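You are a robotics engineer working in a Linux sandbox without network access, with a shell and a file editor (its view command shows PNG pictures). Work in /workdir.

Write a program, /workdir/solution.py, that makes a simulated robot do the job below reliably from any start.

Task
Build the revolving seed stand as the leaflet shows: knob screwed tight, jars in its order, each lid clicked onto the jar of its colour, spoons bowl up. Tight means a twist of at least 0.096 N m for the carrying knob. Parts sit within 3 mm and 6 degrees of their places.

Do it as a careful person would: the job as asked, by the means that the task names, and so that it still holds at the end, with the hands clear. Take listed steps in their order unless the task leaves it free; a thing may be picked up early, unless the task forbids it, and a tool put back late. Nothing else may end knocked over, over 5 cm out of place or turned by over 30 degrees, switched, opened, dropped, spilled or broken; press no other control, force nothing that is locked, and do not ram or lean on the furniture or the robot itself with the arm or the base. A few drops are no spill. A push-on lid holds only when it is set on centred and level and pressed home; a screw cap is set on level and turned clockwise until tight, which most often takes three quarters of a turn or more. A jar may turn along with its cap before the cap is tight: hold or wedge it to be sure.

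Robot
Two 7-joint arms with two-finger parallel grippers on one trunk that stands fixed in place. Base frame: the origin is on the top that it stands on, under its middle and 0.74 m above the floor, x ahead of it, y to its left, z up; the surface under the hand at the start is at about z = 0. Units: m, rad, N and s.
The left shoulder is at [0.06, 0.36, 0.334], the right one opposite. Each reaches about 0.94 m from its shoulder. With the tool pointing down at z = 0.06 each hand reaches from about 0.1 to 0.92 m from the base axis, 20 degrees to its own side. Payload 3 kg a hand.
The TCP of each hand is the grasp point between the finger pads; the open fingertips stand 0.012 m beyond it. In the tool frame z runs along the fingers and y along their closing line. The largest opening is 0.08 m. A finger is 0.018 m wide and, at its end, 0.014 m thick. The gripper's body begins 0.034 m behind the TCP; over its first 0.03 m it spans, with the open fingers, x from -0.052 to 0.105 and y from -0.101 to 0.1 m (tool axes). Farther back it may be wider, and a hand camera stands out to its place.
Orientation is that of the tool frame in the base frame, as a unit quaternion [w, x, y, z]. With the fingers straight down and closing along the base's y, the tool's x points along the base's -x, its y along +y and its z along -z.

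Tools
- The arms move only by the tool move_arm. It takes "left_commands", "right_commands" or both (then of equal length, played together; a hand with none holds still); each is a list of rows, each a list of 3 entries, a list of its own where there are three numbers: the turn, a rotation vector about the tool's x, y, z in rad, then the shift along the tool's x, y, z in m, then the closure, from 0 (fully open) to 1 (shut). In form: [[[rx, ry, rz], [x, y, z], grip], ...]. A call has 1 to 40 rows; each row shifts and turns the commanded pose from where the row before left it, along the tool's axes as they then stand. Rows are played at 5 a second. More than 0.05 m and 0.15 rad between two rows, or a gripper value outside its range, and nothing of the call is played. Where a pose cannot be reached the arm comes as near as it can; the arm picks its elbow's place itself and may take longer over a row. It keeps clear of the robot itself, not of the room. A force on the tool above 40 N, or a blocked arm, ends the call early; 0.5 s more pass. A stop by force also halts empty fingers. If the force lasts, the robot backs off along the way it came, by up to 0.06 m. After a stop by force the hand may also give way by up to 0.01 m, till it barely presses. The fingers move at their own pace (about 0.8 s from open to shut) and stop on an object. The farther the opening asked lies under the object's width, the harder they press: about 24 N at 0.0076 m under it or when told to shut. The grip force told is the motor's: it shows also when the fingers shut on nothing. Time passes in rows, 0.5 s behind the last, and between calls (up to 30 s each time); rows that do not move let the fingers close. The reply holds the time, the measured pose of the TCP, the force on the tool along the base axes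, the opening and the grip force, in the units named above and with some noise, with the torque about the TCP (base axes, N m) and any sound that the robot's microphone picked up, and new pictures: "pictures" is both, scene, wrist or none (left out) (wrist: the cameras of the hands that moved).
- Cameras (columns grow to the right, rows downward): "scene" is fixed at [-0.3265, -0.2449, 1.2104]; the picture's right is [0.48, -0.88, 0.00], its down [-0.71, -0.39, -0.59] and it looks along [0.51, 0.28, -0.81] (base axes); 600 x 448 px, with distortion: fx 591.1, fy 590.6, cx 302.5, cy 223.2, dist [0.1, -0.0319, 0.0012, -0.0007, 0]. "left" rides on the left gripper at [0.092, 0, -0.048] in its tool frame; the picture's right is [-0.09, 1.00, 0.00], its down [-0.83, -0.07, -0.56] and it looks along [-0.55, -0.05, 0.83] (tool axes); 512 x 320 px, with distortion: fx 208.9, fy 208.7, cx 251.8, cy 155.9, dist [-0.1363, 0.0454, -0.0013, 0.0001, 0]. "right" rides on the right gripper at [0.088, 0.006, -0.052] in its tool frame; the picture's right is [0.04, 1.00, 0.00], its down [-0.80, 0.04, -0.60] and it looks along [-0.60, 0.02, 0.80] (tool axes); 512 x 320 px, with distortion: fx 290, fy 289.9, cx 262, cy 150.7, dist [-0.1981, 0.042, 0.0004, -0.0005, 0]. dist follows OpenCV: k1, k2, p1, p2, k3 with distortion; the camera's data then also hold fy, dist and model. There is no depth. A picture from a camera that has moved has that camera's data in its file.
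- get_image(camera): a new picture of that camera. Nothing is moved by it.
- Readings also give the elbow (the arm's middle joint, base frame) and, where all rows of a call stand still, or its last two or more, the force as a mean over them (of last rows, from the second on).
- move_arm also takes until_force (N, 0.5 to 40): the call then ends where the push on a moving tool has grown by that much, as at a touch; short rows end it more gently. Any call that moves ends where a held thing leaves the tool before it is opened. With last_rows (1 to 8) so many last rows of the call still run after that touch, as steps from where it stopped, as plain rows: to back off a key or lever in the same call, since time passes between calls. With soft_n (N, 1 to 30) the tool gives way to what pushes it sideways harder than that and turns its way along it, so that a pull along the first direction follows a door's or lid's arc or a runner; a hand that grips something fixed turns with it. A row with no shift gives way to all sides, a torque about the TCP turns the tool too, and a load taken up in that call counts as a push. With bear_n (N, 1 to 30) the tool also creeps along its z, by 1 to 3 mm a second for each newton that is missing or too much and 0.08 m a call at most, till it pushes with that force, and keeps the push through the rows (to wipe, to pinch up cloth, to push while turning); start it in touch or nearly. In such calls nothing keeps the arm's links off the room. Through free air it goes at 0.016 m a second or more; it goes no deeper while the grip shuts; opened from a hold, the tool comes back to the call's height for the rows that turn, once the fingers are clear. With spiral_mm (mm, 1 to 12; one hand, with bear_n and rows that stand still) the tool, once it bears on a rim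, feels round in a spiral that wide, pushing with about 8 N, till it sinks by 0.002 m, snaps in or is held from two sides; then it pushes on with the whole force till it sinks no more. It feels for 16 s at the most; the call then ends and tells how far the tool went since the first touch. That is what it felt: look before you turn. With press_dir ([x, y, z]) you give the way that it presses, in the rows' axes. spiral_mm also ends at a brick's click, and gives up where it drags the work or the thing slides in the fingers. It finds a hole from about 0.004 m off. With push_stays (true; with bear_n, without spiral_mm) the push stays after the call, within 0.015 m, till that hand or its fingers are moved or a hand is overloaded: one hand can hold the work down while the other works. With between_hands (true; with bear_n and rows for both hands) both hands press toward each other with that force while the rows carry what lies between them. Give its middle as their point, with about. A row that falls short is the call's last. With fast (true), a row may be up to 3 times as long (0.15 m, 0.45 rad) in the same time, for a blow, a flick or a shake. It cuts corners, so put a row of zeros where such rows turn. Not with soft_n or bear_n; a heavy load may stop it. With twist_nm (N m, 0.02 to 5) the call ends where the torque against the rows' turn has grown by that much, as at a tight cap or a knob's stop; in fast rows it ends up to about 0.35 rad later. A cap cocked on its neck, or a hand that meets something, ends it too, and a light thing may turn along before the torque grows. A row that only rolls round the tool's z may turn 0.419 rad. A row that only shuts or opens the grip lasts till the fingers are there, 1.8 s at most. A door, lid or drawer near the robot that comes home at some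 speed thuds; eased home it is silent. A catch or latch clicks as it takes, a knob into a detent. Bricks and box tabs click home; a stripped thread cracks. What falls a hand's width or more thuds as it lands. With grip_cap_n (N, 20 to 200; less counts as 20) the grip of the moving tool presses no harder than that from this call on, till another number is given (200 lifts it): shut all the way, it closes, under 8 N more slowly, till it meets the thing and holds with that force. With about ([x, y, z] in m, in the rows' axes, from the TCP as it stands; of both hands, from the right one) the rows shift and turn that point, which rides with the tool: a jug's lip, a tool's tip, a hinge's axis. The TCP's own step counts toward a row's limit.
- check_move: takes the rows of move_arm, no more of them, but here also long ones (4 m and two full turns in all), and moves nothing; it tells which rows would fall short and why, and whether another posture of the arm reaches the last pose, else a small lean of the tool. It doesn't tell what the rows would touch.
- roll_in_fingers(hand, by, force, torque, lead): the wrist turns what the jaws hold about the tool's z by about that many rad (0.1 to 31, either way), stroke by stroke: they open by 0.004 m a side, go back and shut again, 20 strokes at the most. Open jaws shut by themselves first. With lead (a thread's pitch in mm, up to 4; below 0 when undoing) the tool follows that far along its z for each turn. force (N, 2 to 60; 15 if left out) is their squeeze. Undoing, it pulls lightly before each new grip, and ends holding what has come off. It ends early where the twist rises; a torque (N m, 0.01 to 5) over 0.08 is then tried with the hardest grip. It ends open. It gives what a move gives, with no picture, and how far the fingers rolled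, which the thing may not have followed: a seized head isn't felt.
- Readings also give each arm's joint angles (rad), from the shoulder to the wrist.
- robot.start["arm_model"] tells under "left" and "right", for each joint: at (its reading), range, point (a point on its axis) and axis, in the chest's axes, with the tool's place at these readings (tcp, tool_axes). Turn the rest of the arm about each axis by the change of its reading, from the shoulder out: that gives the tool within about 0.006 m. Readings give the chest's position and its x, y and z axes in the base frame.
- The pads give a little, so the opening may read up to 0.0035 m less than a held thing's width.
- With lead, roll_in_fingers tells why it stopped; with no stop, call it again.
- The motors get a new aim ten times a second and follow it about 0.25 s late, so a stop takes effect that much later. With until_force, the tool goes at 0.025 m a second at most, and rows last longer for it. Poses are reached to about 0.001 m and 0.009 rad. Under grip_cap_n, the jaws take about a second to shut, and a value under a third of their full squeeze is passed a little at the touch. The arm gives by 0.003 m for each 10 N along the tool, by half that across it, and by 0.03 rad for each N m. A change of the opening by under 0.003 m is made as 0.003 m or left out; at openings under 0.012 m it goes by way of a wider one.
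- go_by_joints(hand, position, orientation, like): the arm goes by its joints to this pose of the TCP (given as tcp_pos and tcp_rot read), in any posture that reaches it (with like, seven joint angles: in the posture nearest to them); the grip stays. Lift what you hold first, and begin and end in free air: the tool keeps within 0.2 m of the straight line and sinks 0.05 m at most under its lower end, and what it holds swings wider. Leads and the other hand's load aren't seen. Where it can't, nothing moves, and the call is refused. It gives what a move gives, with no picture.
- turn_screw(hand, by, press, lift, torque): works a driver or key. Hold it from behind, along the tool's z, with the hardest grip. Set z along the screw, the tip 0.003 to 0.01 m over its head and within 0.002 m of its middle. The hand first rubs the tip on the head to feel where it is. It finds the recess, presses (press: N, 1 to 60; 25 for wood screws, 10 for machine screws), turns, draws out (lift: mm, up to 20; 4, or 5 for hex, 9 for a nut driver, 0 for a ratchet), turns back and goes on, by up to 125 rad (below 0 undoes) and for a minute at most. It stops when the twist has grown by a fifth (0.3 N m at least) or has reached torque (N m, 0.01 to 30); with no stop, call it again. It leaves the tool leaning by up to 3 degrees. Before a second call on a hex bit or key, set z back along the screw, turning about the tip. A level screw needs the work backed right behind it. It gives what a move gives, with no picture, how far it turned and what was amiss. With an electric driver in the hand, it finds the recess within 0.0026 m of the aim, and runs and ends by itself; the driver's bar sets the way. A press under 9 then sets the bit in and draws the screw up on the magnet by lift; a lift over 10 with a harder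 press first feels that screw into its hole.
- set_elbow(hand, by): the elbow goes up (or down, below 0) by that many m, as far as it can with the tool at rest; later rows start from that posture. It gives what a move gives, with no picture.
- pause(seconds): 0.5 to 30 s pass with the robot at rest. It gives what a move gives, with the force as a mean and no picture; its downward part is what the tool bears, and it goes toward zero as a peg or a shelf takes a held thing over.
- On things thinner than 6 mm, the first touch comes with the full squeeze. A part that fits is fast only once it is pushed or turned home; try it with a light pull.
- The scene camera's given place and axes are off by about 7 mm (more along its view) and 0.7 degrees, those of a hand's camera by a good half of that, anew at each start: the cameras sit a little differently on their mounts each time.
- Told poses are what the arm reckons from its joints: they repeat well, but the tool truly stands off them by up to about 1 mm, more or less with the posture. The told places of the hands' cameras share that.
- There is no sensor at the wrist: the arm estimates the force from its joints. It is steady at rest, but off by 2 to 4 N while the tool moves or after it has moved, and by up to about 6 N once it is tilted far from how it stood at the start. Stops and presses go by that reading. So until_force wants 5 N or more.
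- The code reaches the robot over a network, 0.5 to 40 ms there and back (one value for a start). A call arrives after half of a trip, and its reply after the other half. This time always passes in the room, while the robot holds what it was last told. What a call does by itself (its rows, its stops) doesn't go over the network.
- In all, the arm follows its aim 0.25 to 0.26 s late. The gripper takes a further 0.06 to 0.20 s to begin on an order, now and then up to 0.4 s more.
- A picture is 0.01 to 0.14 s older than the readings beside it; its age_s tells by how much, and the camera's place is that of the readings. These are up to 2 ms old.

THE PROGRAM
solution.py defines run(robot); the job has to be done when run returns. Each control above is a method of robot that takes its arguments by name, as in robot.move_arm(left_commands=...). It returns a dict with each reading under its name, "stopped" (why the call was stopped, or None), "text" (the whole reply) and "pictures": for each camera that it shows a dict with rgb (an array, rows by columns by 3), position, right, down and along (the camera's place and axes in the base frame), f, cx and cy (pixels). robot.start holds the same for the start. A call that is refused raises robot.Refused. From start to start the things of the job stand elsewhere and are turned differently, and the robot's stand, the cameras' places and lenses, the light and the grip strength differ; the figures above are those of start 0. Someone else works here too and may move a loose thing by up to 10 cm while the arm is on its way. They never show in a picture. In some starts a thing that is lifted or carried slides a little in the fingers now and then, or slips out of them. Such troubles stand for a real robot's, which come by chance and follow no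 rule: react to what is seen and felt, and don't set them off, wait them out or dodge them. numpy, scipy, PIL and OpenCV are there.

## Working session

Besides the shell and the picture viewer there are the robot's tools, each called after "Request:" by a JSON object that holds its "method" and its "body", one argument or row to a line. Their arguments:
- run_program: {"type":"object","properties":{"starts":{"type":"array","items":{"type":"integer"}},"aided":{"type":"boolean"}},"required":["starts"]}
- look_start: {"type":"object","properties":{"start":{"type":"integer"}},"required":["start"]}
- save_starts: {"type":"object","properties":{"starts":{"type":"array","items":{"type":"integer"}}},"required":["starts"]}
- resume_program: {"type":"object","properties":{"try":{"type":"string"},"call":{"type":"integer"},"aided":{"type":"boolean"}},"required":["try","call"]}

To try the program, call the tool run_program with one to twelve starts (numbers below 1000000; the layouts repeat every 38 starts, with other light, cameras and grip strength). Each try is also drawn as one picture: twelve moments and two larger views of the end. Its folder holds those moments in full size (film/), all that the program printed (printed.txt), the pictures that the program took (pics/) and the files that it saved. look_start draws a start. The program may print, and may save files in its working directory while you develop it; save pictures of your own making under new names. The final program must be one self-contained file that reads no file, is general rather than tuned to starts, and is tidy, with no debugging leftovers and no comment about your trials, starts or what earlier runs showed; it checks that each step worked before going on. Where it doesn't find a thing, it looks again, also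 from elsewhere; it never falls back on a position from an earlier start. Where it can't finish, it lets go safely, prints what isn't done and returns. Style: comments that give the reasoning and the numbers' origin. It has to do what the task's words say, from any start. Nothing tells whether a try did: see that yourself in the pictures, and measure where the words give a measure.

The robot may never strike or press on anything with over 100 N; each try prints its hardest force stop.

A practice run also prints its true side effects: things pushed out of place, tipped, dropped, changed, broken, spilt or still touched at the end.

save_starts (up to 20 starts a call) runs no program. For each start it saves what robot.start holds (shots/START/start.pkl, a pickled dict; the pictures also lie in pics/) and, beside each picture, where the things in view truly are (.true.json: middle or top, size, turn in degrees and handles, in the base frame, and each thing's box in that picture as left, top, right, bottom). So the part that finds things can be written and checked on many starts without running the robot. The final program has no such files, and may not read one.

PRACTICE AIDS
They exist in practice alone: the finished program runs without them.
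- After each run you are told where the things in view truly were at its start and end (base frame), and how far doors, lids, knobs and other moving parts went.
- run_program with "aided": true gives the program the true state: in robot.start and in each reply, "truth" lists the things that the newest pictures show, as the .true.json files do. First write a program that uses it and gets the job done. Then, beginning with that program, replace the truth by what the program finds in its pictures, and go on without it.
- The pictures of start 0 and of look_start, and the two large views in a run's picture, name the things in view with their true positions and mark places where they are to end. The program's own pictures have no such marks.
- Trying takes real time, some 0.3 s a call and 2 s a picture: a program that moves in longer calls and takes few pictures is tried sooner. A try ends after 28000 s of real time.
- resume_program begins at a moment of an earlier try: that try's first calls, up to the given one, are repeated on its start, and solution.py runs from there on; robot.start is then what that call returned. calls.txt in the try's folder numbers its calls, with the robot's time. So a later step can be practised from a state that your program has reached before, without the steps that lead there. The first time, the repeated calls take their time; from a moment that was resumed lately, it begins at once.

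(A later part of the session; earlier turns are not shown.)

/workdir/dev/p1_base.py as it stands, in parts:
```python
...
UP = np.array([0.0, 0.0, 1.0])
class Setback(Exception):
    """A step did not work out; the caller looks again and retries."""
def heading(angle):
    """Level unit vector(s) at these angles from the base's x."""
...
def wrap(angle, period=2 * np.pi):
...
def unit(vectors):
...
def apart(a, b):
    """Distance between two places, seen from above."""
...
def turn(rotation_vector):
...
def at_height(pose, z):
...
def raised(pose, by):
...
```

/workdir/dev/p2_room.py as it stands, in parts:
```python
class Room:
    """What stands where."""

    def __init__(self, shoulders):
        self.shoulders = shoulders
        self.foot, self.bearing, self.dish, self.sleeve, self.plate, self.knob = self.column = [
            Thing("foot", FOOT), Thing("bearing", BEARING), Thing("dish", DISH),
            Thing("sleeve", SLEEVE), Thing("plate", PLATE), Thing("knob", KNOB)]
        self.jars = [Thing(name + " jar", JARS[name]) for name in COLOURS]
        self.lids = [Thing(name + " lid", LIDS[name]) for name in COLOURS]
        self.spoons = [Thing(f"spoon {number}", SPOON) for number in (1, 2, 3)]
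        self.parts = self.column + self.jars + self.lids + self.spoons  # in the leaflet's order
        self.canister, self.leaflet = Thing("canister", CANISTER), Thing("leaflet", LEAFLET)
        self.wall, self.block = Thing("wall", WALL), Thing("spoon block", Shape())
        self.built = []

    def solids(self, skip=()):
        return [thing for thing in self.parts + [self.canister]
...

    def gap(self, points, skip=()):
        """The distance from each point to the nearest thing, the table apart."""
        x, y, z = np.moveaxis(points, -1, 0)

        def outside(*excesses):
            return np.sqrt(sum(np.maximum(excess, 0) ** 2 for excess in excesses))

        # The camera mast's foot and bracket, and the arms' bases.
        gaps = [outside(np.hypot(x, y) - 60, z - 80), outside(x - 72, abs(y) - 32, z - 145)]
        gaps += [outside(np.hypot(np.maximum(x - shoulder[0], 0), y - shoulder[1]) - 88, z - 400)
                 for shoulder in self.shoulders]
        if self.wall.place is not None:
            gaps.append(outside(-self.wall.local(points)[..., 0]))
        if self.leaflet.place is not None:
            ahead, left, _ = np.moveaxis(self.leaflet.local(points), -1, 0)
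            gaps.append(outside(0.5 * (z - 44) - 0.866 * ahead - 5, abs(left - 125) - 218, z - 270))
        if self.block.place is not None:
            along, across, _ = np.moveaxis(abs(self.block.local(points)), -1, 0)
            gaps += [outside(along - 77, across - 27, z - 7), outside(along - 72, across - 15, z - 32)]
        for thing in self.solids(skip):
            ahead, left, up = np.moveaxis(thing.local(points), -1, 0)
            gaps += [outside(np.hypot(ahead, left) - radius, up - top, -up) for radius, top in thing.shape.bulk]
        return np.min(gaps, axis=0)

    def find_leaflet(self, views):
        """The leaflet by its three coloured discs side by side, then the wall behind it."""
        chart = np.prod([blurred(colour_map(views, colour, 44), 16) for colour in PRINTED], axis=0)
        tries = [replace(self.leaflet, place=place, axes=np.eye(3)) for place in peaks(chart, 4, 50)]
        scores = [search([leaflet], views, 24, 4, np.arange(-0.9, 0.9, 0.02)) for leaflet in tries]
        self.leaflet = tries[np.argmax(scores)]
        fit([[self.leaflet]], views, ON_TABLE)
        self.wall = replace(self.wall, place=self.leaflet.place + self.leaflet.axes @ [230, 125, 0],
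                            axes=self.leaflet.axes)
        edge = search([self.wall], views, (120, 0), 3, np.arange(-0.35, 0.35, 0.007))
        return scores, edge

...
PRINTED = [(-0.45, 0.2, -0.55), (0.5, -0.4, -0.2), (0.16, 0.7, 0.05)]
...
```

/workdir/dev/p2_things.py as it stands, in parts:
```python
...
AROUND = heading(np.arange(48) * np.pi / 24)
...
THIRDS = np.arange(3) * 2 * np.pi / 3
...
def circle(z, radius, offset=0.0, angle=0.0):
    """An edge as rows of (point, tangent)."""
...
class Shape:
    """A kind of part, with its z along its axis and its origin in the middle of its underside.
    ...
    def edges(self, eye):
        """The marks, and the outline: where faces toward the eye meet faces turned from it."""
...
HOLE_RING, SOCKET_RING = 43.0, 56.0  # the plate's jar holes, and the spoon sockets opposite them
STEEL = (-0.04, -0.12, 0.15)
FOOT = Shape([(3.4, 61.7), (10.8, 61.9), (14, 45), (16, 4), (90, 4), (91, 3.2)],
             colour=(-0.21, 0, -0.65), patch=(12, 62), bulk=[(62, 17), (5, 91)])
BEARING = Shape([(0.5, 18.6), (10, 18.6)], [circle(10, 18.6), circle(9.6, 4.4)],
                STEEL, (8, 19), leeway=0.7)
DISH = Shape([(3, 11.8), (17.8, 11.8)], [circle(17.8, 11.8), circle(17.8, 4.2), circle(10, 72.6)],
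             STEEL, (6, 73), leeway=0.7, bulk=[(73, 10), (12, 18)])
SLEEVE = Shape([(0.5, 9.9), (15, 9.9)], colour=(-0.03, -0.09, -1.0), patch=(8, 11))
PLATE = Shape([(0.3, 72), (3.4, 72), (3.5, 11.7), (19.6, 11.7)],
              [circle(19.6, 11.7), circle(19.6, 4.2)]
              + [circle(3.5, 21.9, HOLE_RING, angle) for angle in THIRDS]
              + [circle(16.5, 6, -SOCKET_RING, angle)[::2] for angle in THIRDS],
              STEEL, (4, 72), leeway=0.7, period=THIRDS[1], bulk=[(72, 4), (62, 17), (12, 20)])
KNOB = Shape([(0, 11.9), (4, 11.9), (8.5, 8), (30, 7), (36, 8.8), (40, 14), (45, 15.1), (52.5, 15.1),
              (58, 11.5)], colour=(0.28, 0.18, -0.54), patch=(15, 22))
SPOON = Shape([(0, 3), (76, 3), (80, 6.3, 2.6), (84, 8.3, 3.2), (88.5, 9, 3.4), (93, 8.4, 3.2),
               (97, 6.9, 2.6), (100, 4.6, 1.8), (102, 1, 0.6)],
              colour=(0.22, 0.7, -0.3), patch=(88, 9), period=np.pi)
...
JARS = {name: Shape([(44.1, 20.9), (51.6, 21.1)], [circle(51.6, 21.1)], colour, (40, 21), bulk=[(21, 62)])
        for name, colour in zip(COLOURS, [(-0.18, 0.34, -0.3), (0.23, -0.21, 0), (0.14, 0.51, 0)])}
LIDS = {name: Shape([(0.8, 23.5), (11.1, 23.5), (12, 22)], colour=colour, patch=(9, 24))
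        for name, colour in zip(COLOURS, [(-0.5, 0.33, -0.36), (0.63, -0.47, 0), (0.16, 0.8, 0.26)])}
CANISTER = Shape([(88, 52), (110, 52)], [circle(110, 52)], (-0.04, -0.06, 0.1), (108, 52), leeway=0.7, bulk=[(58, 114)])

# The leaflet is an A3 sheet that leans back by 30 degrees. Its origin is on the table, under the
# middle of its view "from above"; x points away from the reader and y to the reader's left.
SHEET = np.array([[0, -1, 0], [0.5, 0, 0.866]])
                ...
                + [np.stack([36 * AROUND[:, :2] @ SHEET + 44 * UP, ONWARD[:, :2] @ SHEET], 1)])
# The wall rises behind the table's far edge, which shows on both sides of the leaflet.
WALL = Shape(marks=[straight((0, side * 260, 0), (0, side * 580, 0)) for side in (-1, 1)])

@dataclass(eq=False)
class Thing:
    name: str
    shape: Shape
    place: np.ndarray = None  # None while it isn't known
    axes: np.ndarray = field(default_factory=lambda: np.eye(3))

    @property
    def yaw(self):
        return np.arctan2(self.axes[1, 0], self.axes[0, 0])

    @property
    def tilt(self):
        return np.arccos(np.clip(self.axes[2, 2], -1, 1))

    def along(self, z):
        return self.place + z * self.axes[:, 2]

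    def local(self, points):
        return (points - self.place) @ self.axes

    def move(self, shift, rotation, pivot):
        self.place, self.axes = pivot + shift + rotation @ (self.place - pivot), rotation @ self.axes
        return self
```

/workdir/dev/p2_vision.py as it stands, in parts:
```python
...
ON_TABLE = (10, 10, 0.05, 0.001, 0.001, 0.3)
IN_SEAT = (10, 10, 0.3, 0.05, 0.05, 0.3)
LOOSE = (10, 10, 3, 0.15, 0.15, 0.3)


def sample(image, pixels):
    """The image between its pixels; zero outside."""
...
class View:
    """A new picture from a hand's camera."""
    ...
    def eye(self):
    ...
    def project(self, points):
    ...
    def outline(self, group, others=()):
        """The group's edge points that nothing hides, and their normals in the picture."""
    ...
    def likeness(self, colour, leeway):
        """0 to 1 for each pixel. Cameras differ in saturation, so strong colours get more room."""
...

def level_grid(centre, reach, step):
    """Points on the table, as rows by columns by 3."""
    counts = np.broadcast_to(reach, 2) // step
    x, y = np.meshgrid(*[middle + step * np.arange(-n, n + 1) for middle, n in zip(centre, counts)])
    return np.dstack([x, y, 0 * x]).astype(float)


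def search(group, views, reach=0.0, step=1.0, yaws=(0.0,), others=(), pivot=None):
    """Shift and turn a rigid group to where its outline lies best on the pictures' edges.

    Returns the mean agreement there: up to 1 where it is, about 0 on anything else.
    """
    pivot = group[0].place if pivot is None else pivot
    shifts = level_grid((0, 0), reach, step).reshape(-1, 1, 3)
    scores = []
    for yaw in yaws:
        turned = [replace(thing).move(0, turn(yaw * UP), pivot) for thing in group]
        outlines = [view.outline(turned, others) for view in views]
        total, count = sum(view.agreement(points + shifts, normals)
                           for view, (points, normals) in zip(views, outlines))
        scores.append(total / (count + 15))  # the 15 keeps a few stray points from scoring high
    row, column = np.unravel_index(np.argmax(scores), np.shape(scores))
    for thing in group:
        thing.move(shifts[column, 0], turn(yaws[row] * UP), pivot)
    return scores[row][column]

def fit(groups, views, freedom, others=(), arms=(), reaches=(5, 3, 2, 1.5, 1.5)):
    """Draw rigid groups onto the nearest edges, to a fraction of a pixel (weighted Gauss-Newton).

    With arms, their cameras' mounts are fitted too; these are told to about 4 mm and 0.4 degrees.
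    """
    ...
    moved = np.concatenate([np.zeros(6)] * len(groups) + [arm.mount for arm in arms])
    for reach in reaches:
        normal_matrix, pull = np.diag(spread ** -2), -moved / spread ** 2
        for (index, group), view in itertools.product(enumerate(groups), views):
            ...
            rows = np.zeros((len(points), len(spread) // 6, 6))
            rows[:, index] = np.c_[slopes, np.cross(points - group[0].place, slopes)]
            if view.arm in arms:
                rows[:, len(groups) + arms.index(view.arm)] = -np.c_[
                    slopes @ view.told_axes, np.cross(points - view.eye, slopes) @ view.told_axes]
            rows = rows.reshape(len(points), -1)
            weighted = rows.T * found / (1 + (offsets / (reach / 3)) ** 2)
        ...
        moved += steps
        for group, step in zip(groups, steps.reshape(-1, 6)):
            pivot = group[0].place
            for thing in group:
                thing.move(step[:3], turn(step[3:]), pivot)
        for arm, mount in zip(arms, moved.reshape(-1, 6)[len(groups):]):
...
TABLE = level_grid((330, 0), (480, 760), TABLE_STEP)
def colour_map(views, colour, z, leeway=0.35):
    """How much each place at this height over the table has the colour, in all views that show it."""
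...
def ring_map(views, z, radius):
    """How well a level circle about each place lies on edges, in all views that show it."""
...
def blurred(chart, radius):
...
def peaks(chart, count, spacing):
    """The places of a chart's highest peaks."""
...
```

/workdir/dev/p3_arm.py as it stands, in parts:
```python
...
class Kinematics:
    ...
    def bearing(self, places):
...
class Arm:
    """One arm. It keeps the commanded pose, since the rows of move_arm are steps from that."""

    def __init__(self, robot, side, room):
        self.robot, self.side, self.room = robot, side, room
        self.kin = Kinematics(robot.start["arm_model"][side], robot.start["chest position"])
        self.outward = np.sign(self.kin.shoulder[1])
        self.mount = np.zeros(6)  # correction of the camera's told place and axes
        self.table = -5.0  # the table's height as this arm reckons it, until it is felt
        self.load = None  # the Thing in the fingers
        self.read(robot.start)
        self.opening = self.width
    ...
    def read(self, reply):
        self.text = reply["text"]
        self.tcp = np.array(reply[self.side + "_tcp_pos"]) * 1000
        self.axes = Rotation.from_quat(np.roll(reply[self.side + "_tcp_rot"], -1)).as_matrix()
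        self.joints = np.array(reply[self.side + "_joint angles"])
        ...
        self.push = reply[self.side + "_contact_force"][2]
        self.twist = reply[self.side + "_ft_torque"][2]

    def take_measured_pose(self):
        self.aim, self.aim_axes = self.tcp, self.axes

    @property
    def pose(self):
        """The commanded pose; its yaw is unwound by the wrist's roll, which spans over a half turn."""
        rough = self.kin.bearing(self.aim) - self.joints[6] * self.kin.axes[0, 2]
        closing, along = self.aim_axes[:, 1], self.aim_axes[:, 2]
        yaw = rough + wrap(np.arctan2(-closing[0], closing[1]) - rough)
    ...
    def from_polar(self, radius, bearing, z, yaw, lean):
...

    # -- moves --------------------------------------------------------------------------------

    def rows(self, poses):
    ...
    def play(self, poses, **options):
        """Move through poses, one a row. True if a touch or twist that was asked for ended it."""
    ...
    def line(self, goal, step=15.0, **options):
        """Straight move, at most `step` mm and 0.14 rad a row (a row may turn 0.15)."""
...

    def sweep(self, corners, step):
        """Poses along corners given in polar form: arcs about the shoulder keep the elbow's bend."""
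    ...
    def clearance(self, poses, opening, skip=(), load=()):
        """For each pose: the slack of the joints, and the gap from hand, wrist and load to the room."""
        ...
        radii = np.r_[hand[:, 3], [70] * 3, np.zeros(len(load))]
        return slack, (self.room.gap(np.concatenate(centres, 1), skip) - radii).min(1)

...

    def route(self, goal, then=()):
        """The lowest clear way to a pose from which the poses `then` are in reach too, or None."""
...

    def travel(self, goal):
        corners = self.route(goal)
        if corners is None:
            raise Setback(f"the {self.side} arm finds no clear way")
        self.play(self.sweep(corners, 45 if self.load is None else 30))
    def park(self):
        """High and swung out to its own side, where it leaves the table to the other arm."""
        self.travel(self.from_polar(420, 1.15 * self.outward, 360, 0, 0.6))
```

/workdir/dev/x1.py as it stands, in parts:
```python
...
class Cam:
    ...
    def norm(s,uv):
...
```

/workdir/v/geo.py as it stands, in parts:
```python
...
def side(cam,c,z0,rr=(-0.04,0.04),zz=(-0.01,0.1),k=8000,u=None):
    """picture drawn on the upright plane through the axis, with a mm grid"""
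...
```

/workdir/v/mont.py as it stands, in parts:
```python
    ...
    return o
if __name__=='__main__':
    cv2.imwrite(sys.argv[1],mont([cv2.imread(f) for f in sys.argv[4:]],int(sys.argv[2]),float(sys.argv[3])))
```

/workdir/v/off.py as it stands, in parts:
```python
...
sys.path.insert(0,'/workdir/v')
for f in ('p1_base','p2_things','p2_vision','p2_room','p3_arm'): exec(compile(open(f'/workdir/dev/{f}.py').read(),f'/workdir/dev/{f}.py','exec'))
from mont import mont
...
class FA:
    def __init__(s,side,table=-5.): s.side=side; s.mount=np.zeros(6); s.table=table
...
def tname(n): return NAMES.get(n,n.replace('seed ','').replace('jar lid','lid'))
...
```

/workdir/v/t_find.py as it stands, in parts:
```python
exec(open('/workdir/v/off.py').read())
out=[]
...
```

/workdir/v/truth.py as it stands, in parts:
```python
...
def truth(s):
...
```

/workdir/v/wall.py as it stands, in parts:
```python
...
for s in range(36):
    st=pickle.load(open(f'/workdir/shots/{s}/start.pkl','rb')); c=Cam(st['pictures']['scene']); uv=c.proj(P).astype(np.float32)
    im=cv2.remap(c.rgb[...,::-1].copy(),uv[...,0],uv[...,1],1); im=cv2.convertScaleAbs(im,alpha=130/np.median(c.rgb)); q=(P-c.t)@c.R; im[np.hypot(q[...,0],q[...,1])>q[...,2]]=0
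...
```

View /workdir/v/a.png

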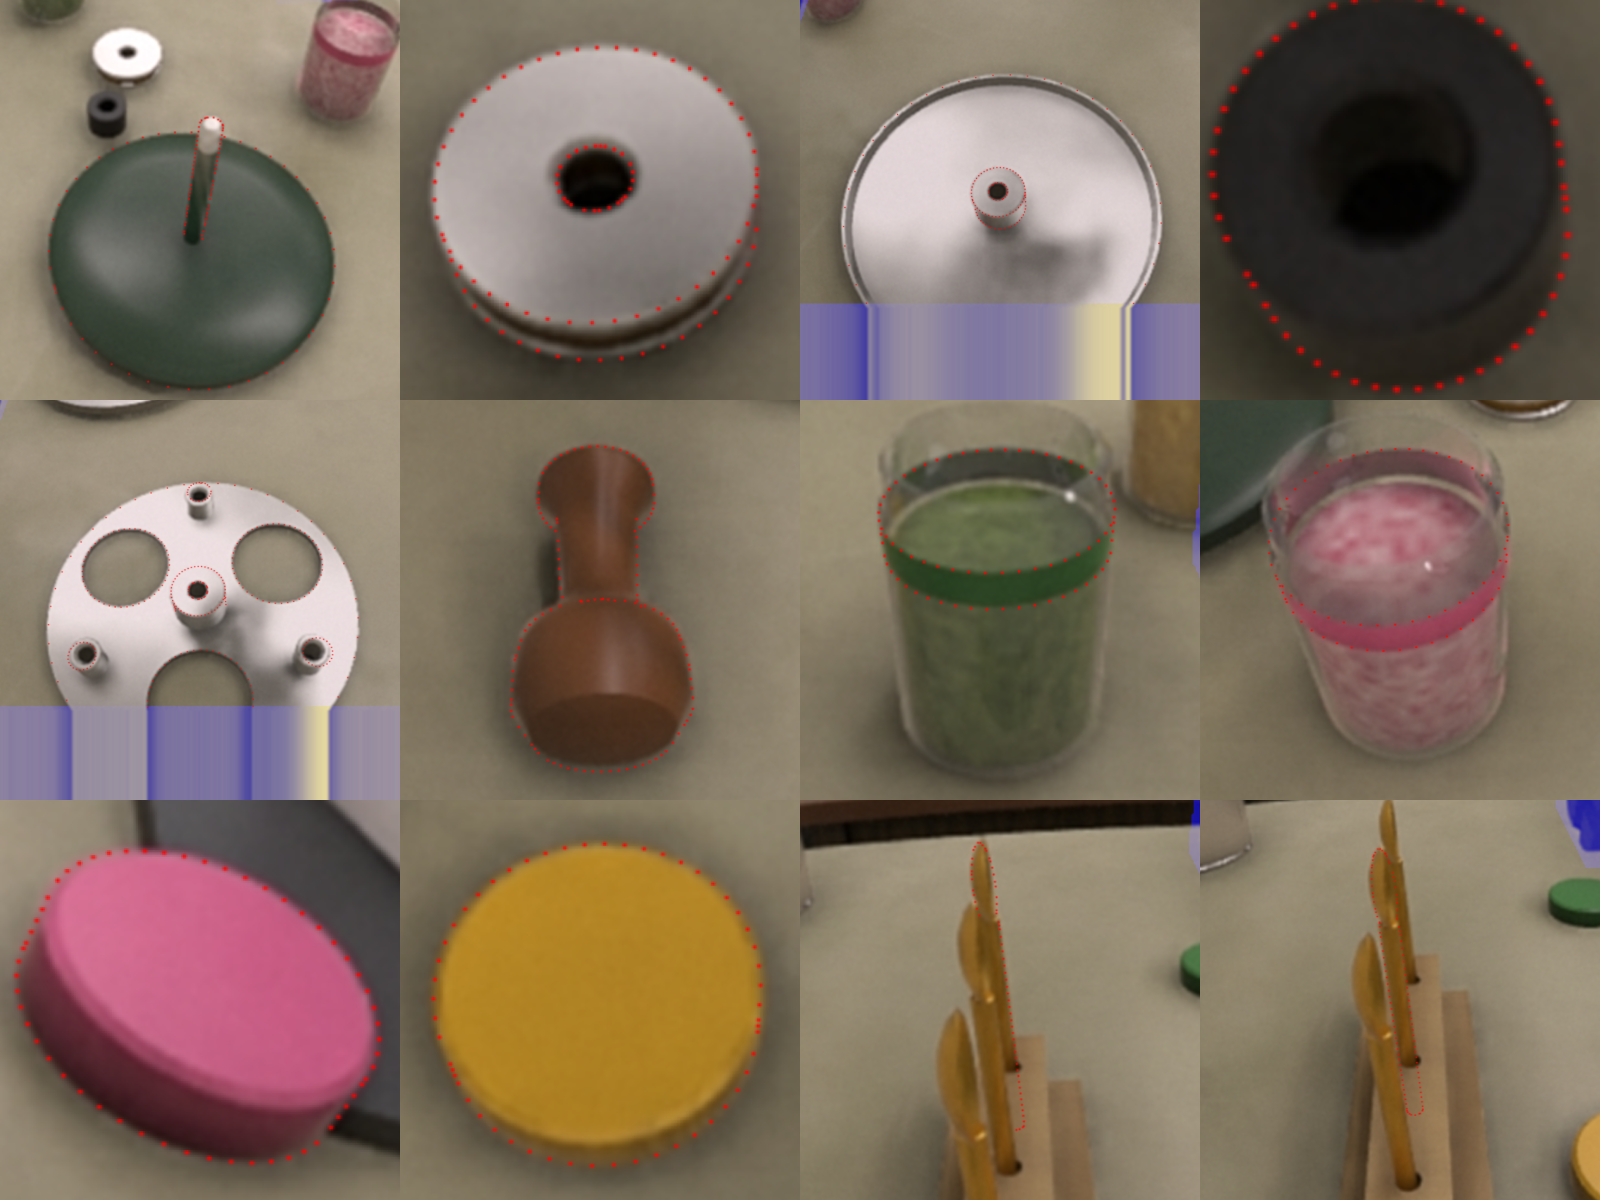

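```bash
cd /workdir
python3 - <<'E'
s=open('dev/p2_things.py').read()
s=s.replace("(3.4, 61.7), (10.8, 61.9)","(3.2, 61.7), (10.5, 61.9)").replace("[(0.5, 18.6), (10, 18.6)], [circle(10, 18.6), circle(9.6, 4.4)]","[(0.3, 18.3), (10, 18.8)], [circle(10, 18.8), circle(9.5, 4.4)]")
s=s.replace("circle(10, 72.6)","circle(9.7, 72.8)").replace("(0.8, 23.5), (11.1, 23.5), (12, 22)","(0.6, 23.1), (11.4, 23.3), (12, 22)").replace("(58, 11.5)","(57.7, 11.7)").replace("[(0.5, 9.9), (15, 9.9)]","[(0.9, 9.9), (15, 9.9)]")
s=s.replace("CANISTER =","BLOCK = Shape([(0, 80, 14), (32, 80, 14)])  # as far as it hides the spoons\nCANISTER =")
s=s.replace('''# The wall rises''','''PRINTED = [(-0.45, 0.2, -0.55), (0.5, -0.4, -0.2), (0.16, 0.7, 0.05)]  # the three lids in that view
# The wall rises''')
s=s.replace('''    def local(self''','''    @property
    def middle(self):
        return self.along(self.shape.height / 2)

    def local(self''')
s=s.replace('''    def move(self''','''    def become(self, other):
        self.place, self.axes = other.place, other.axes

    def move(self''')
s=s.replace('''# The leaflet is an A3''','''# How a loose part can rest: (tilt of its axis, height of its origin, where along it the colour shows).
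# The knob lies on the rims of its base and head; the spoons stand in holes of their block.
RESTS = {KNOB: [(np.radians(86), 11.9, 32), (0, 0, 48)], SPOON: [(0, 8, 88)]}

# The leaflet is an A3''')
open('dev/p2_things.py','w').write(s)

s=open('dev/p2_vision.py').read()
a=s.index("def search("); b=s.index("def fit(")
s=s[:a]+'''def search(group, views, shifts=0 * UP, turns=(0 * UP,), others=(), pivot=None):
    """Try these shifts and turns on a rigid group; leave it where its outline lies best on edges.

    Returns the mean agreement there: 0.4 to 0.9 on the thing itself, about 0 on anything else.
    """
    pivot = group[0].place if pivot is None else pivot
    shifts = np.reshape(shifts, (-1, 1, 3))
    scores = []
    for rotation in turns:
        turned = [replace(thing).move(0, turn(rotation), pivot) for thing in group]
        outlines = [view.outline(turned, [thing for thing in others if thing not in group]) for view in views]
        total, count = sum(view.agreement(points + shifts, normals)
                           for view, (points, normals) in zip(views, outlines))
        scores.append(total / (count + 15))  # the 15 keeps a few stray points from scoring high
    row, column = np.unravel_index(np.argmax(scores), np.shape(scores))
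    for thing in group:
        thing.move(shifts[column, 0], turn(turns[row]), pivot)
    return scores[row][column]


'''+s[b:]
s=s.replace('''def level_grid(''','''def either_way(reach, step, direction=UP):
    """Shifts or turns along a direction, from -reach to reach."""
    count = int(reach / step + 0.5)
    return np.outer(step * np.arange(-count, count + 1), direction)


def level_grid(''')
s=s.replace("""    With arms, their""","""    The freedom counts about a group's first thing, along level axes that are turned with it.
    With arms, their""")
s=s.replace("""    for reach in reaches:
        normal_matrix""","""    frames = [turn(group[0].yaw * UP) for group in groups]
    for reach in reaches:
        normal_matrix""")
s=s.replace("""            rows[:, index] = np.c_[slopes, np.cross(points - group[0].place, slopes)]
            if view.arm in arms:
                rows[:, len(groups) + arms.index(view.arm)] = -np.c_[
                    slopes @ view.told_axes, np.cross(points - view.eye, slopes) @ view.told_axes]
""","""            rows[:, index] = leverage(slopes, points - group[0].place, frames[index])
            if view.arm in arms:
                rows[:, len(groups) + arms.index(view.arm)] = -leverage(slopes, points - view.eye, view.told_axes)
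""")
s=s.replace("""        for group, step in zip(groups, steps.reshape(-1, 6)):""","""        for group, frame, step in zip(groups, frames, steps.reshape(-1, 6)):""").replace("thing.move(step[:3], turn(step[3:]), pivot)","thing.move(frame @ step[:3], turn(frame @ step[3:]), pivot)")
s=s.replace('''def fit(''','''def leverage(slopes, arms, axes):
    """Pixels across each edge for a shift along these axes and a turn about them."""
    return np.c_[slopes @ axes, np.cross(arms, slopes) @ axes]


def fit(''')
open('dev/p2_vision.py','w').write(s)

s=open('dev/p2_room.py').read()
s=s[:s.index("    def find_leaflet")]
s=s.replace('Thing("spoon block", Shape())','Thing("spoon block", BLOCK)')
s=s.replace("""        self.built = []
""","""        self.built = []
        self.clockwise = None  # whether green, pink and yellow follow each other so, from above
""")
s=s.replace("""            gaps += [outside(np.hypot(ahead, left) - radius, up - top, -up) for radius, top in thing.shape.bulk]
""","""            under = -up if thing.tilt > 0.3 else 0  # the hand comes from above, so never under a thing
            gaps += [outside(np.hypot(ahead, left) - radius, up - top, under) for radius, top in thing.shape.bulk]
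""")
s=s.replace('''    def gap(''','''    @property
    def screens(self):
        """All that may hide an outline."""
        return self.solids() + [self.block] * (self.block.place is not None)

    def gap(''')
s+='''    # -- the stand ----------------------------------------------------------------------------

    def spoke(self, part):
        """The direction from the spindle to the place of a jar, lid or spoon."""
        slot = (self.parts.index(part) - len(self.column)) % 3
        return self.plate.yaw + (-1 if self.clockwise else 1) * THIRDS[slot] + np.pi * (part in self.spoons)

    def seat(self, part):
        """Where a part's origin is to end."""
        if part in self.column:
            place = self.foot.along(SPINDLE_TOP)
        elif part in self.lids:
            place = self.jars[self.lids.index(part)].along(58)
        else:
            ring = HOLE_RING if part in self.jars else SOCKET_RING
            place = self.plate.place + ring * heading(self.spoke(part))
        return at_height(place, HANDLING[part.shape].home)

    def is_started(self, part):
        """Whether it is on the spindle, in its hole or on its jar, if perhaps not all the way."""
        return apart(part.place, self.seat(part)) < 6 and 10 < part.place[2] < HANDLING[part.shape].entry - 1.5

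    def see_stand(self, views, reach=12):
        """Bring the stand up to date as a whole, then its jars and spoons, which have play."""
        column = [thing for thing in self.built if thing in self.column]
        before = replace(self.foot)
        search(column, views, level_grid((0, 0), reach, 2))
        if self.plate in column:
            search(column, views, turns=either_way(THIRDS[1] / 2, 0.035))
        for thing in self.built[len(column):]:
            thing.move(self.foot.place - before.place, self.foot.axes @ before.axes.T, before.place)
        fit([column], views, ON_STAND, self.screens)
        if self.plate in column:
            fit([[self.plate]], views, IN_SEAT, self.screens, reaches=(3, 2, 1.5))
        jars = [[jar] + [lid] * (lid in self.built) for jar, lid in zip(self.jars, self.lids) if jar in self.built]
        if jars:
            fit(jars, views, IN_SEAT, self.screens)
        return search(column, views, others=self.screens)

    # -- finding ------------------------------------------------------------------------------

    def find_leaflet(self, views):
        """The leaflet, by its three lids side by side; their order; and the wall behind it."""
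        chart = np.prod([blurred(colour_map(views, colour, 44), 16) for colour in PRINTED], axis=0)
        tries = [replace(self.leaflet, place=place) for place in peaks(chart, 3, 50)]
        scores = [search([leaflet], views, level_grid((0, 0), 24, 4), either_way(0.9, 0.02)) for leaflet in tries]
        if max(scores) < SEEN:
            raise Setback("the leaflet wasn't found")
        self.leaflet = leaflet = tries[np.argmax(scores)]
        fit([[leaflet]], views, ON_TABLE)
        # The lids are drawn 21.5 mm from the middle; each colour's direction is its weighted mean.
        ring = leaflet.place + (21.5 * AROUND[:, :2] @ SHEET + 44 * UP) @ leaflet.axes.T
        green, pink, yellow = (
            unit(sum(sample(view.likeness(colour, 0.5), view.project(ring))[:, 0] for view in views) @ AROUND)
            for colour in PRINTED)
        self.clockwise = np.cross(pink - green, yellow - green)[2] < 0
        # The leaflet's prop ends 170 mm behind it. Without a clear edge, the wall is taken to be there.
        self.wall.become(replace(leaflet, place=leaflet.place + leaflet.axes @ [170, 125, 0]))
        wall, away = replace(self.wall), leaflet.axes[:, 0]
        if search([wall], views, np.outer(np.arange(-20, 200, 3), away), either_way(0.35, 0.007)) > 0.2:
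            self.wall = wall

    def find(self, thing, views):
        """Seek a loose thing all over the table: by colour, then by outline at the likeliest places."""
        shape, thing.place, best = thing.shape, None, 0
        radius = shape.patch[1]
        for tilt, lift, along in RESTS.get(shape, [(0, 0, shape.patch[0])]):
            axes = turn([0, tilt, 0])
            z = lift + along * axes[2, 2]
            chart = colour_map(views, shape.colour, z, shape.leeway)
            if shape in RESTS:
                chart = blurred(chart, radius / 2) - blurred(chart, 1.2 * radius)
            else:
                chart = blurred(chart, radius / 2) * ring_map(views, z, radius)
            chart *= self.gap(TABLE + z * UP) > 0.6 * radius
            turns = either_way(np.pi if tilt else shape.period / 2, 0.13 if shape is PLATE else 0.3)
            for place in peaks(chart, 4, radius + 10):
                likely = chart[(TABLE == place).all(2)][0]
                near = [view for view in views if sample(view.clear, view.project(place[None] + z * UP)) > 0]
                if likely < 0.02 or not near:
                    continue
                trial = replace(thing, place=at_height(place - along * axes[:, 2], lift), axes=axes)
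                search([trial], near, level_grid((0, 0), 12, 2), turns, pivot=place)
                fit([[trial]], near, IN_SEAT if shape is SPOON else ON_TABLE, reaches=(3, 2))
                agreement = search([trial], near, others=self.screens)
                if agreement > SEEN and agreement * np.sqrt(likely) > best:
                    found, best = trial, agreement * np.sqrt(likely)
        if best:
            thing.become(found)

    def find_all(self, views, arms=()):
        """Find every loose part. The plain ones come first: they rule out places for the others,
        and with arms they serve to set those arms' cameras right for the fine ones."""
        def find_each(things):
            for thing in things:
                if thing not in self.built:
                    self.find(thing, views)

        for part in self.parts:
            if part not in self.built:
                part.place = None
        find_each([*self.lids, *self.jars, self.foot])
        if arms:
            fit([[thing] for thing in self.solids() + [self.leaflet]], views, ON_TABLE, self.screens,
                arms, reaches=(8, 6, 4, 3, 2))
            find_each([self.canister])
        find_each([self.plate, self.dish, *self.spoons])
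        standing = [spoon.place for spoon in self.solids(self.built) if spoon in self.spoons and spoon.tilt < 0.3]
        if len(standing) == 3:
            a, b = max(itertools.combinations(standing, 2), key=lambda pair: apart(*pair))
            self.block.place = at_height((a + b) / 2, 0)
            self.block.axes = turn(np.arctan2(*(b - a)[1::-1]) * UP)
        find_each([self.knob, self.sleeve, self.bearing])
'''
open('dev/p2_room.py','w').write(s)

s=open('dev/p2_vision.py').read()
s=s.replace("LOOSE = (10, 10, 3, 0.15, 0.15, 0.3)\n","ON_STAND = (10, 10, 0.2, 0.001, 0.001, 0.3)\nIN_HAND = (2, 0.1, 0.5, 0.005, 0.08, 0.02)  # the pads centre a thing, but it can slide and swing between them\nON_ITS_WAY = (2, 2, 5, 0.05, 0.05, 0.3)\nSEEN = 0.3  # the least agreement with the pictures at which an outline counts as found\n")
s=s.replace("IN_SEAT = (10, 10, 0.3, 0.05, 0.05, 0.3)","IN_SEAT = (10, 10, 0.3, 0.03, 0.03, 0.3)")
open('dev/p2_vision.py','w').write(s)

s=open('dev/p2_things.py').read()
s=s.replace('''@dataclass(eq=False)
class Thing''','''@dataclass
class Handling:
    width: float  # between the pads
    grip: float  # the TCP's height over the part's origin
    entry: float = 0  # the origin's height over the table as it meets its seat's mouth
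    home: float = 0  # and when it is all the way on
    floor: float = 0  # the part's own face under the fingertips
    leans: tuple = (0, 0.36, 0.72, -0.36)


SPINDLE_TOP = 91.0
# The palm is 34 mm behind the TCP, so the two lowest parts go down the spindle only in a leaning hand.
HANDLING = {
    FOOT: Handling(8, 66),
    BEARING: Handling(36.5, 13.5, SPINDLE_TOP, 16.3, leans=(0.72,)),
    DISH: Handling(23.7, 17, SPINDLE_TOP, 26.4, floor=3.5, leans=(0.72,)),
    SLEEVE: Handling(18.5, 15, SPINDLE_TOP, 44.5),
    PLATE: Handling(23.7, 17, SPINDLE_TOP, 59.6, floor=3.5),
    KNOB: Handling(29, 48, SPINDLE_TOP, 79.8, leans=(0,)),
    SPOON: Handling(6, 71.5, 76.2, 29.3),
    **{shape: Handling(41, 57, 63.2, 29.3) for shape in JARS.values()},
    **{shape: Handling(46.2, 13.5, 91.3, 83) for shape in LIDS.values()},
}


@dataclass(eq=False)
class Thing''')
open('dev/p2_things.py','w').write(s)

s=open('dev/p3_arm.py').read()
s=s.replace("""    def __init__(self, robot, side, room):
        self.robot, self.side, self.room = robot, side, room
""","""    def __init__(self, robot, side, room):
        self.robot, self.side, self.room = robot, side, room
""").replace("""        self.outward = np""","""        room.shoulders.append(self.kin.shoulder)
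        self.outward = np""")
s=s.replace("""        self.load = None  # the Thing in the fingers
""","""        self.calibrated = False
        self.load = self.in_hand = None  # the Thing in the fingers, and its pose in the tool frame
""")
s=s.replace("""_tcp_pos"]) * 1000
""","""_tcp_pos"]) * 1000 - self.table * UP
""")
s=s.replace("""_ft_torque"][2]
""","""_ft_torque"][2]
        if self.load is not None:
            self.load.become(replace(self.in_hand).move(self.tcp, self.axes, 0))

    def hold(self, thing):
        self.load, self.in_hand = thing, replace(thing).move(-self.tcp, self.axes.T, self.tcp)

    def view(self):
        return View(self, self.robot.get_image(camera=self.side)["pictures"][self.side])
""")
s=s.replace('''    # -- moves ---''','''    def poses(self, place, yaws, lean):
        """Poses at one place, their yaws unwound toward the middle of the wrist's roll."""
        middle = self.kin.bearing(place) - (self.kin.low[6] + self.kin.high[6]) / 2 * self.kin.axes[0, 2]
        return np.array([np.r_[place, middle + wrap(yaw - middle), lean] for yaw in yaws])

    # -- moves ---''')
s=s.replace('''    def sweep(''','''    def settle(self, target, point=0 * UP):
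        """Bring a point of the tool frame right over a target. The joints stick, so that the tool
        stops up to 1.5 mm off its aim; the aim is moved on by what is missing."""
        for _ in range(5):
            miss = (target - self.tcp - self.axes @ point)[:2]
            if np.linalg.norm(miss) < 0.25:
                break
            self.line(self.pose + np.r_[miss, 0, 0, 0], 5)

    def sink(self, by, force, step=5.0):
        """Straight down; True if a touch ended it."""
        return self.line(raised(self.pose, -by), step, until_force=force)

    # -- planning -----------------------------------------------------------------------------

    def sweep(''')
a=s.index("        return slack, (self.room.gap"); b=s.index("    def route(")
s=s[:a]+'''        centres = np.concatenate(centres, 1)
        over_table = np.where(radii > 0, centres[..., 2], np.inf)  # only the fingers come close to it
        return slack, (np.minimum(self.room.gap(centres, skip), over_table) - radii).min(1)

    def rate(self, poses, opening, skip=(), swing=(0,)):
        """What it costs to come down to each pose and swing there; infinite where that can't be done."""
        changes = np.array([[0, 0, 0, yaw, 0] for yaw in swing] + [[0, 0, 90, 0, 0]])
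        slack, gap = np.reshape(self.clearance((poses + changes[:, None]).reshape(-1, 5), opening, skip),
                                (2, len(changes), -1)).min(1)
        stretch = (np.linalg.norm(poses[:, :2] - self.kin.shoulder[:2], axis=1) - 450) / 250
        cost = 0.15 / slack.clip(0.01) + 12 / gap.clip(1, 30) + stretch ** 2 + 0.1 * abs(poses[:, 3] - self.pose[3])
        return np.where((slack > 0.04) & (gap > 2.5), cost, np.inf)

    def load_points(self):
        """The underside of what is carried, from the TCP, as a disc that covers any turn of it."""
        if self.load is None:
            return ()
        reach = (self.load.shape.mesh[:, ::4] @ self.load.axes.T + self.load.place - self.tcp).reshape(-1, 3)
        radius = np.linalg.norm(reach[:, :2], axis=1).max()
        depth = max(-reach[:, 2].min(), np.linalg.norm(self.in_hand.place))
        return np.concatenate([share * radius * AROUND[::2] - depth * UP for share in (0.3, 0.65, 1)])

'''+s[b:]
s=s.replace("self.from_polar(420, 1.15 * self.outward, 360, 0, 0.6)","self.from_polar(280, 0.6 * self.outward, 380, 0, 0)")
s=s.replace("""    def travel(self, goal):
""","""    def travel(self, goal):
        if np.allclose(goal, self.pose, atol=0.01):
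            return
""")
open('dev/p3_arm.py','w').write(s)
s=open('dev/p2_room.py').read()
s=s.replace("""    def __init__(self, shoulders):
        self.shoulders = shoulders
""","""    def __init__(self):
        self.shoulders = []
""")
open('dev/p2_room.py','w').write(s)
E
cat > dev/p4_plan.py <<'E'


# ---------------------------------------------------------------------------------------------
# Choosing grips and places
# ---------------------------------------------------------------------------------------------

ANY_YAW = np.arange(24) * np.pi / 12
SWING = 0.28  # a tight ring is worked down by turning it this far to either side
STROKE = 2.1  # the knob is turned so far with each grip
FINISHED = Shape([(0, 76), (140, 76)], bulk=[(76, 97), (16, 140)])  # the room that the stand will take


@dataclass
class Transfer:
    cost: float
    arm: Arm
    pick: np.ndarray
    drop: np.ndarray


def grip_height(part, lean):
    """The TCP over a part's origin; the fingertips' lowest corner stays 1.5 mm clear."""
    handling = HANDLING[part.shape]
    return max(handling.grip, handling.floor + 1.5 + 12 * np.cos(lean) + 9 * abs(np.sin(lean)))


def grips(arm, part):
    """The ways to take a part: poses of one lean, and the lean at which it is then upright."""
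    if part.tilt > 0.5:
        # Lying: the pads close across it, so that leaning the hand the other way stands it up. Further
        # than these leans, the gripper's box or its camera would meet the table.
        axis = part.axes[:, 2]
        yaw, place = np.arctan2(axis[1], axis[0]), at_height(part.along(47), 15.8)
        for lean in (0.82, 0.7, 0.35, 0):
            yield arm.poses(place, [yaw], lean), lean - part.tilt
        for lean in (-0.44, -0.3, 0, 0.35, 0.7):
            yield arm.poses(place, [yaw + np.pi], lean), lean + part.tilt
        return
    yaws = ANY_YAW
    if part.shape is SPOON:  # the bowl has to go between the fingers flat
        yaws = part.yaw + np.add.outer([0, np.pi], [0, -0.2, 0.2, -0.4, 0.4]).ravel()
    for lean in Handling.leans:
        yield arm.poses(part.along(grip_height(part, lean)), yaws, lean), lean


def seatings(arm, part, lean):
    """The poses that hold a part in its seat, and their costs."""
    room, handling = arm.room, HANDLING[part.shape]
    place, yaws, swing = room.seat(part) + grip_height(part, lean) * UP, ANY_YAW, (0,)
    skip = [part, room.plate] + room.jars * (part in room.lids)
    if part in room.column:
        skip, swing = room.column, np.linspace(0, -STROKE, 7) if part is room.knob else (-SWING, 0, SWING)
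    else:  # the fingers have room only if they close across the spoke
        yaws = room.spoke(part) + np.add.outer([0, np.pi], [0, -0.15, 0.15]).ravel()
    poses = arm.poses(place, yaws, lean)
    return poses, arm.rate(poses, handling.width + 9, skip, swing)


def transfers(arms, part, spot=None, stand_up=True):
    """Ways to bring a part to its seat, or to a spot on the table, the best first."""
    found, handling = [], HANDLING[part.shape]
    for arm in arms:
        for picks, lean in grips(arm, part):
            lean = lean if stand_up else picks[0, 4]
            if spot is None and lean not in handling.leans:
                continue
            taking = arm.rate(picks, handling.width + 22, [part])
            if np.isinf(taking.min()):
                continue
            if spot is None:
                drops, leaving = seatings(arm, part, lean)
            else:
                z = handling.grip if stand_up and part.tilt > 0.5 else picks[0, 2]
                drops = arm.poses(at_height(spot, z), ANY_YAW, lean)
                leaving = arm.rate(drops, handling.width + 22, [part])
            cost = taking.min() + leaving.min() + 2 * abs(lean) + (lean < 0) + 0.5 * (not arm.calibrated)
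            if np.isfinite(cost):
                found.append(Transfer(cost, arm, picks[taking.argmin()], drops[leaving.argmin()]))
    return sorted(found, key=lambda transfer: transfer.cost)


def free_spots(room, radius, near, skip=()):
    """Bare places on the table between the arms: roomy ones first, and of those the nearer."""
    gap = room.gap(TABLE + 3 * UP, skip) - radius
    reach = np.array([np.linalg.norm((TABLE - shoulder)[..., :2], axis=2) for shoulder in room.shoulders])
    usable = (gap > 12) & (TABLE[..., 0] > 180) & (abs(TABLE[..., 1]) < 400) & (reach.min(0) > 330)
    if room.foot not in skip:
        usable &= np.linalg.norm(TABLE - room.foot.place, axis=2) > 130 + radius
    chart = usable * (200 + gap.clip(0, 70) - 0.08 * np.linalg.norm(TABLE - near, axis=2)
                      - 0.3 * (reach.max(0) - 600).clip(0))
    return [spot for spot in peaks(chart, 12, 45) if usable[(TABLE == spot).all(2)][0]]
E
cat > v/t_plan.py <<'E'
exec(open('/workdir/v/off.py').read().replace("'p3_arm')","'p3_arm','p4_plan')"))
from truth import truth
class RB: pass
def setup(s):
    rb=RB(); rb.start=pickle.load(open(f'/workdir/shots/{s}/start.pkl','rb')); room=Room(); arms=[Arm(rb,h,room) for h in('left','right')]; room.clockwise=True; sp=iter(room.spoons); N={t.name:t for t in room.parts+[room.canister]}
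    for t in truth(s):
        n=tname(t['name']); c=np.r_[t['centre'][:2],0]*1000; R=turn(np.radians(t['yaw'])*UP)
        if n=='spoon': th=next(sp); th.place=c+8*UP; th.axes=R
        elif n=='leaflet': R=R@turn(np.pi/2*UP); room.leaflet.place=c+R@[-75,-125,0]; room.leaflet.axes=room.wall.axes=R; room.wall.place=c+R@[105,0,0]
        elif n=='knob': room.knob.axes=turn(np.random.rand()*6.28*UP)@turn([0,np.radians(86),0]); room.knob.place=at_height(c-29*room.knob.axes[:,2],11.9)
        elif n in N: N[n].place=c; N[n].axes=R
    P=[t.place for t in room.spoons if t.place is not None]
    if len(P)==3: a,b=max(itertools.combinations(P,2),key=lambda p:apart(*p)); room.block.place=at_height((a+b)/2,0); room.block.axes=turn(np.arctan2(*(b-a)[1::-1])*UP)
    return room,arms
if __name__=='__main__':
  np.random.seed(0)
  for s in range(int(sys.argv[1]),38,2):
    room,arms=setup(s); o=[]; t0=time.time()
    if room.foot.place is None: print(s,'no foot'); continue
    room.built=[room.foot]
    for p in room.parts[1:]:
        if p.place is None: o.append('?')
        else:
            d=apart(p.middle,room.foot.place); near=f'<{d:.0f}>' if d<130 and p not in room.column[:3] else ''
            if p is room.knob:
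                tr=[]
                for k,sp in enumerate(free_spots(room,15,p.place,[p])):
                    tr=transfers(arms,p,sp)
                    if tr: break
                o.append(f'K{k}{tr[0].arm.side[0]}{tr[0].pick[4]:.1f}' if tr else 'K-NONE'); p.place=sp; p.axes=np.eye(3)
            tr=transfers(arms,p); o.append((f'{tr[0].arm.side[0]}{round(tr[0].pick[4]/.36)}' if tr else p.name.upper().replace(' ','_'))+near)
        p.place=room.seat(p); p.axes=turn(np.random.rand()*6*UP); room.built.append(p)
    print(s,[round(apart(room.foot.place,h)) for h in room.shoulders],round(room.leaflet.local(room.foot.place)[0]) if room.leaflet.place is not None else '-',' '.join(o),round(time.time()-t0))
E
export OMP_NUM_THREADS=1 OPENBLAS_NUM_THREADS=1; python3 v/t_plan.py 0 > /tmp/o1 & python3 v/t_plan.py 1 >/tmp/o2; wait; sort -n /tmp/o1 /tmp/o2
```

```text
0 [378, 635] - r2 l2 l0 l1 K-NONE r0 r1<119> l2<100> l1 r1 l1 r-1 l0 r0 r0 3
1 [434, 513] - l2 l2 l0 r0 K-NONE l0<118> r1 r1 l1 r1 r1 r-1 r0 r0 r0 3
2 [374, 523] -230 l2 l2 r0 l0 K-NONE l0 l1 r1 l1 l1 r1 r1 r0 r0 r0 3
3 [317, 649] -194 r2 l2 l1<105> l1 K-NONE r0 r1 r1 l2 GREEN_LID ? l1 r0 r0 r0 2
4 [327, 516] -241 r2 l2 l1 r0 K-NONE r0<124> l2 ? r1 l1 l1 r1 r0 r0 r0 2
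5 [421, 548] -208 l2 l2 r0 l2 K-NONE l0<122> l1 l1<108> r1 r1 l2<123> r1 r0 r0 r0 2
6 [443, 501] - r2 l2 r0<127> r0 K0l0.8 l0<116> l1 l1 r1 r2 l2<107> l1 r0 r0 r0 2
7 [418, 473] -273 r2 l2 r0 l2 K-NONE l0 r1<106> l1 l1 r1 l1 l1 r0 r0 r0 3
8 [401, 523] -237 r2 l2 r0 r0 K-NONE r0 ? l1 r1 r1 r0 ? r0 r0 r0 2
9 [553, 374] -208 BEARING l2 l0 l0 K-NONE r0<106> l1 r1 l1 l1 l2<103> YELLOW_LID<119> l0 r0 r0 2
10 [454, 553] - r2 l2 r-1 l0 K-NONE l0 l1 l1<125> l1 r1 l1 l1 r0 r0 r0 2
11 [319, 613] -200 r2 l2 r0 l1 K-NONE r0 l1 l1 r2 ? r-1 r0 r0 r0 r0 2
12 [428, 546] - r2 l2 l0 l0 K0l-0.3 l0 r1 l1<114> l2 r1 l2 l0 r0 r0 r0 2
13 [299, 438] -384 r2 r2 r1 r0 K0l-0.3 r0 GREEN_JAR r1 YELLOW_JAR r1 r1 YELLOW_LID SPOON_1 SPOON_2 r0 2
14 [349, 543] -247 r2 l2 r0 l1 K-NONE l0 l1 r1 ? ? r1 l2 r0 r0 r0 2
15 [481, 545] - l2 l2 r0 l0 K-NONE r0 l1 r1 l1 l1 r-1 l2 r0 l0 l0 3
16 [335, 565] -255 l2 l2 r0 l1 K-NONE r0 r1 r1 l1 r1 r1 l1 r0 r0 r0 2
17 [376, 581] - r2 l2 l0<122> l1 K-NONE l0 r0<109> l1 l1 r1 r1 l1 r0 r0 r0 3
18 [576, 289] -340 r2 r2 l0 l0 K-NONE l0 l1 l-1 l1 l0 r1 l1 l0 l0 r0 3
19 [376, 561] -245 r2 l2 r1<105> l1 K0l-0.4 l0 r1 l1 l1<130> r1 r1 YELLOW_LID<109> r0 r0 r0 2
20 [467, 510] -114 l2 l2 ? r0 ? r1 l1 l1 l1 l1 ? r0 r0 r0 1
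21 [461, 589] - l2 l2 r0<113> l0 K0r-0.3 r0 r1 l1 r2 l0 r1 r1 r0 r0 r0 2
22 [171, 563] - r2 r2 SLEEVE l2 K0l0.8 KNOB r1 PINK_JAR r1 r1 PINK_LID r1 SPOON_1 r0 SPOON_3 2
23 [409, 623] -152 l2 l2 ? l0 K-NONE l0 l1 l1 l0 l1 l1 r0 r1 r0 l0 2
24 [439, 566] -191 l2 l2 r0 l0 K-NONE l0 r1 l1 r1 l1 l1 l1 r0 l0 l0 2
25 [417, 508] - r2 l2 r0<130> r0 K0l-0.3 l0 r1 l1 r1 l1 r-1<119> l1 r0 r0 r0 2
26 [340, 488] -315 r2 l2 r0 l1 K-NONE r0 r1 l1 r1 l1 PINK_LID r1 r0 r0 r0 2
27 [331, 489] -265 ? r2 r0<129> l1 K-NONE r0 r1 ? l2 r1 l1 r0 r0 r0 r0 3
28 [362, 534] -210 BEARING l2 r0<106> l0 K-NONE r0<120> l2 l1 r0 r1 l1 l1 l0 r1 l0 2
29 [480, 541] -152 r2 l2 l-1 l0 K-NONE r0 r1 l1 r1 r0 r0 r0 r0 r0 r0 2
30 [430, 543] - r2 l2 r2 l0 K0l-0.3 l0<129> l1 l1 r1<118> l2<116> r-1 l1 r0 r0 r0 2
31 [448, 477] - l2 l2 ? l1 K-NONE l0 l1 r1 l1 l1 l-1 r1 r0 r0 r0 2
32 [411, 539] -183 l2 l2 r0 l0 K-NONE l0 l1<111> r1 l0 l1 r1 YELLOW_LID r0 l0 l0 2
33 [406, 523] -201 l2 l2 r0 r0 K-NONE l0 l1 r1<112> ? l2<107> r1 ? r0 r0 r0 3
34 [432, 490] -195 r2 r2 l0 l0 K-NONE l0<117> l1 l1 r1 r0 r1 ? r0 r0 l0 2
35 [469, 431] - r2 l2 r0 l0 K-NONE l0 l0 l1 l2 r1 PINK_LID r1 r0 r0 r0 2
36 [367, 598] -209 l2 l2 r0 l2 K0r-0.4 r0 l1 ? r1 l2<109> r-1 l1 r0 r0 r0 1
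37 [485, 649] -111 l2 l2 r1 l0 K0l-0.4 l0 l1 l1 l2 l1 r1 r1 r0 l0 l0 2
```

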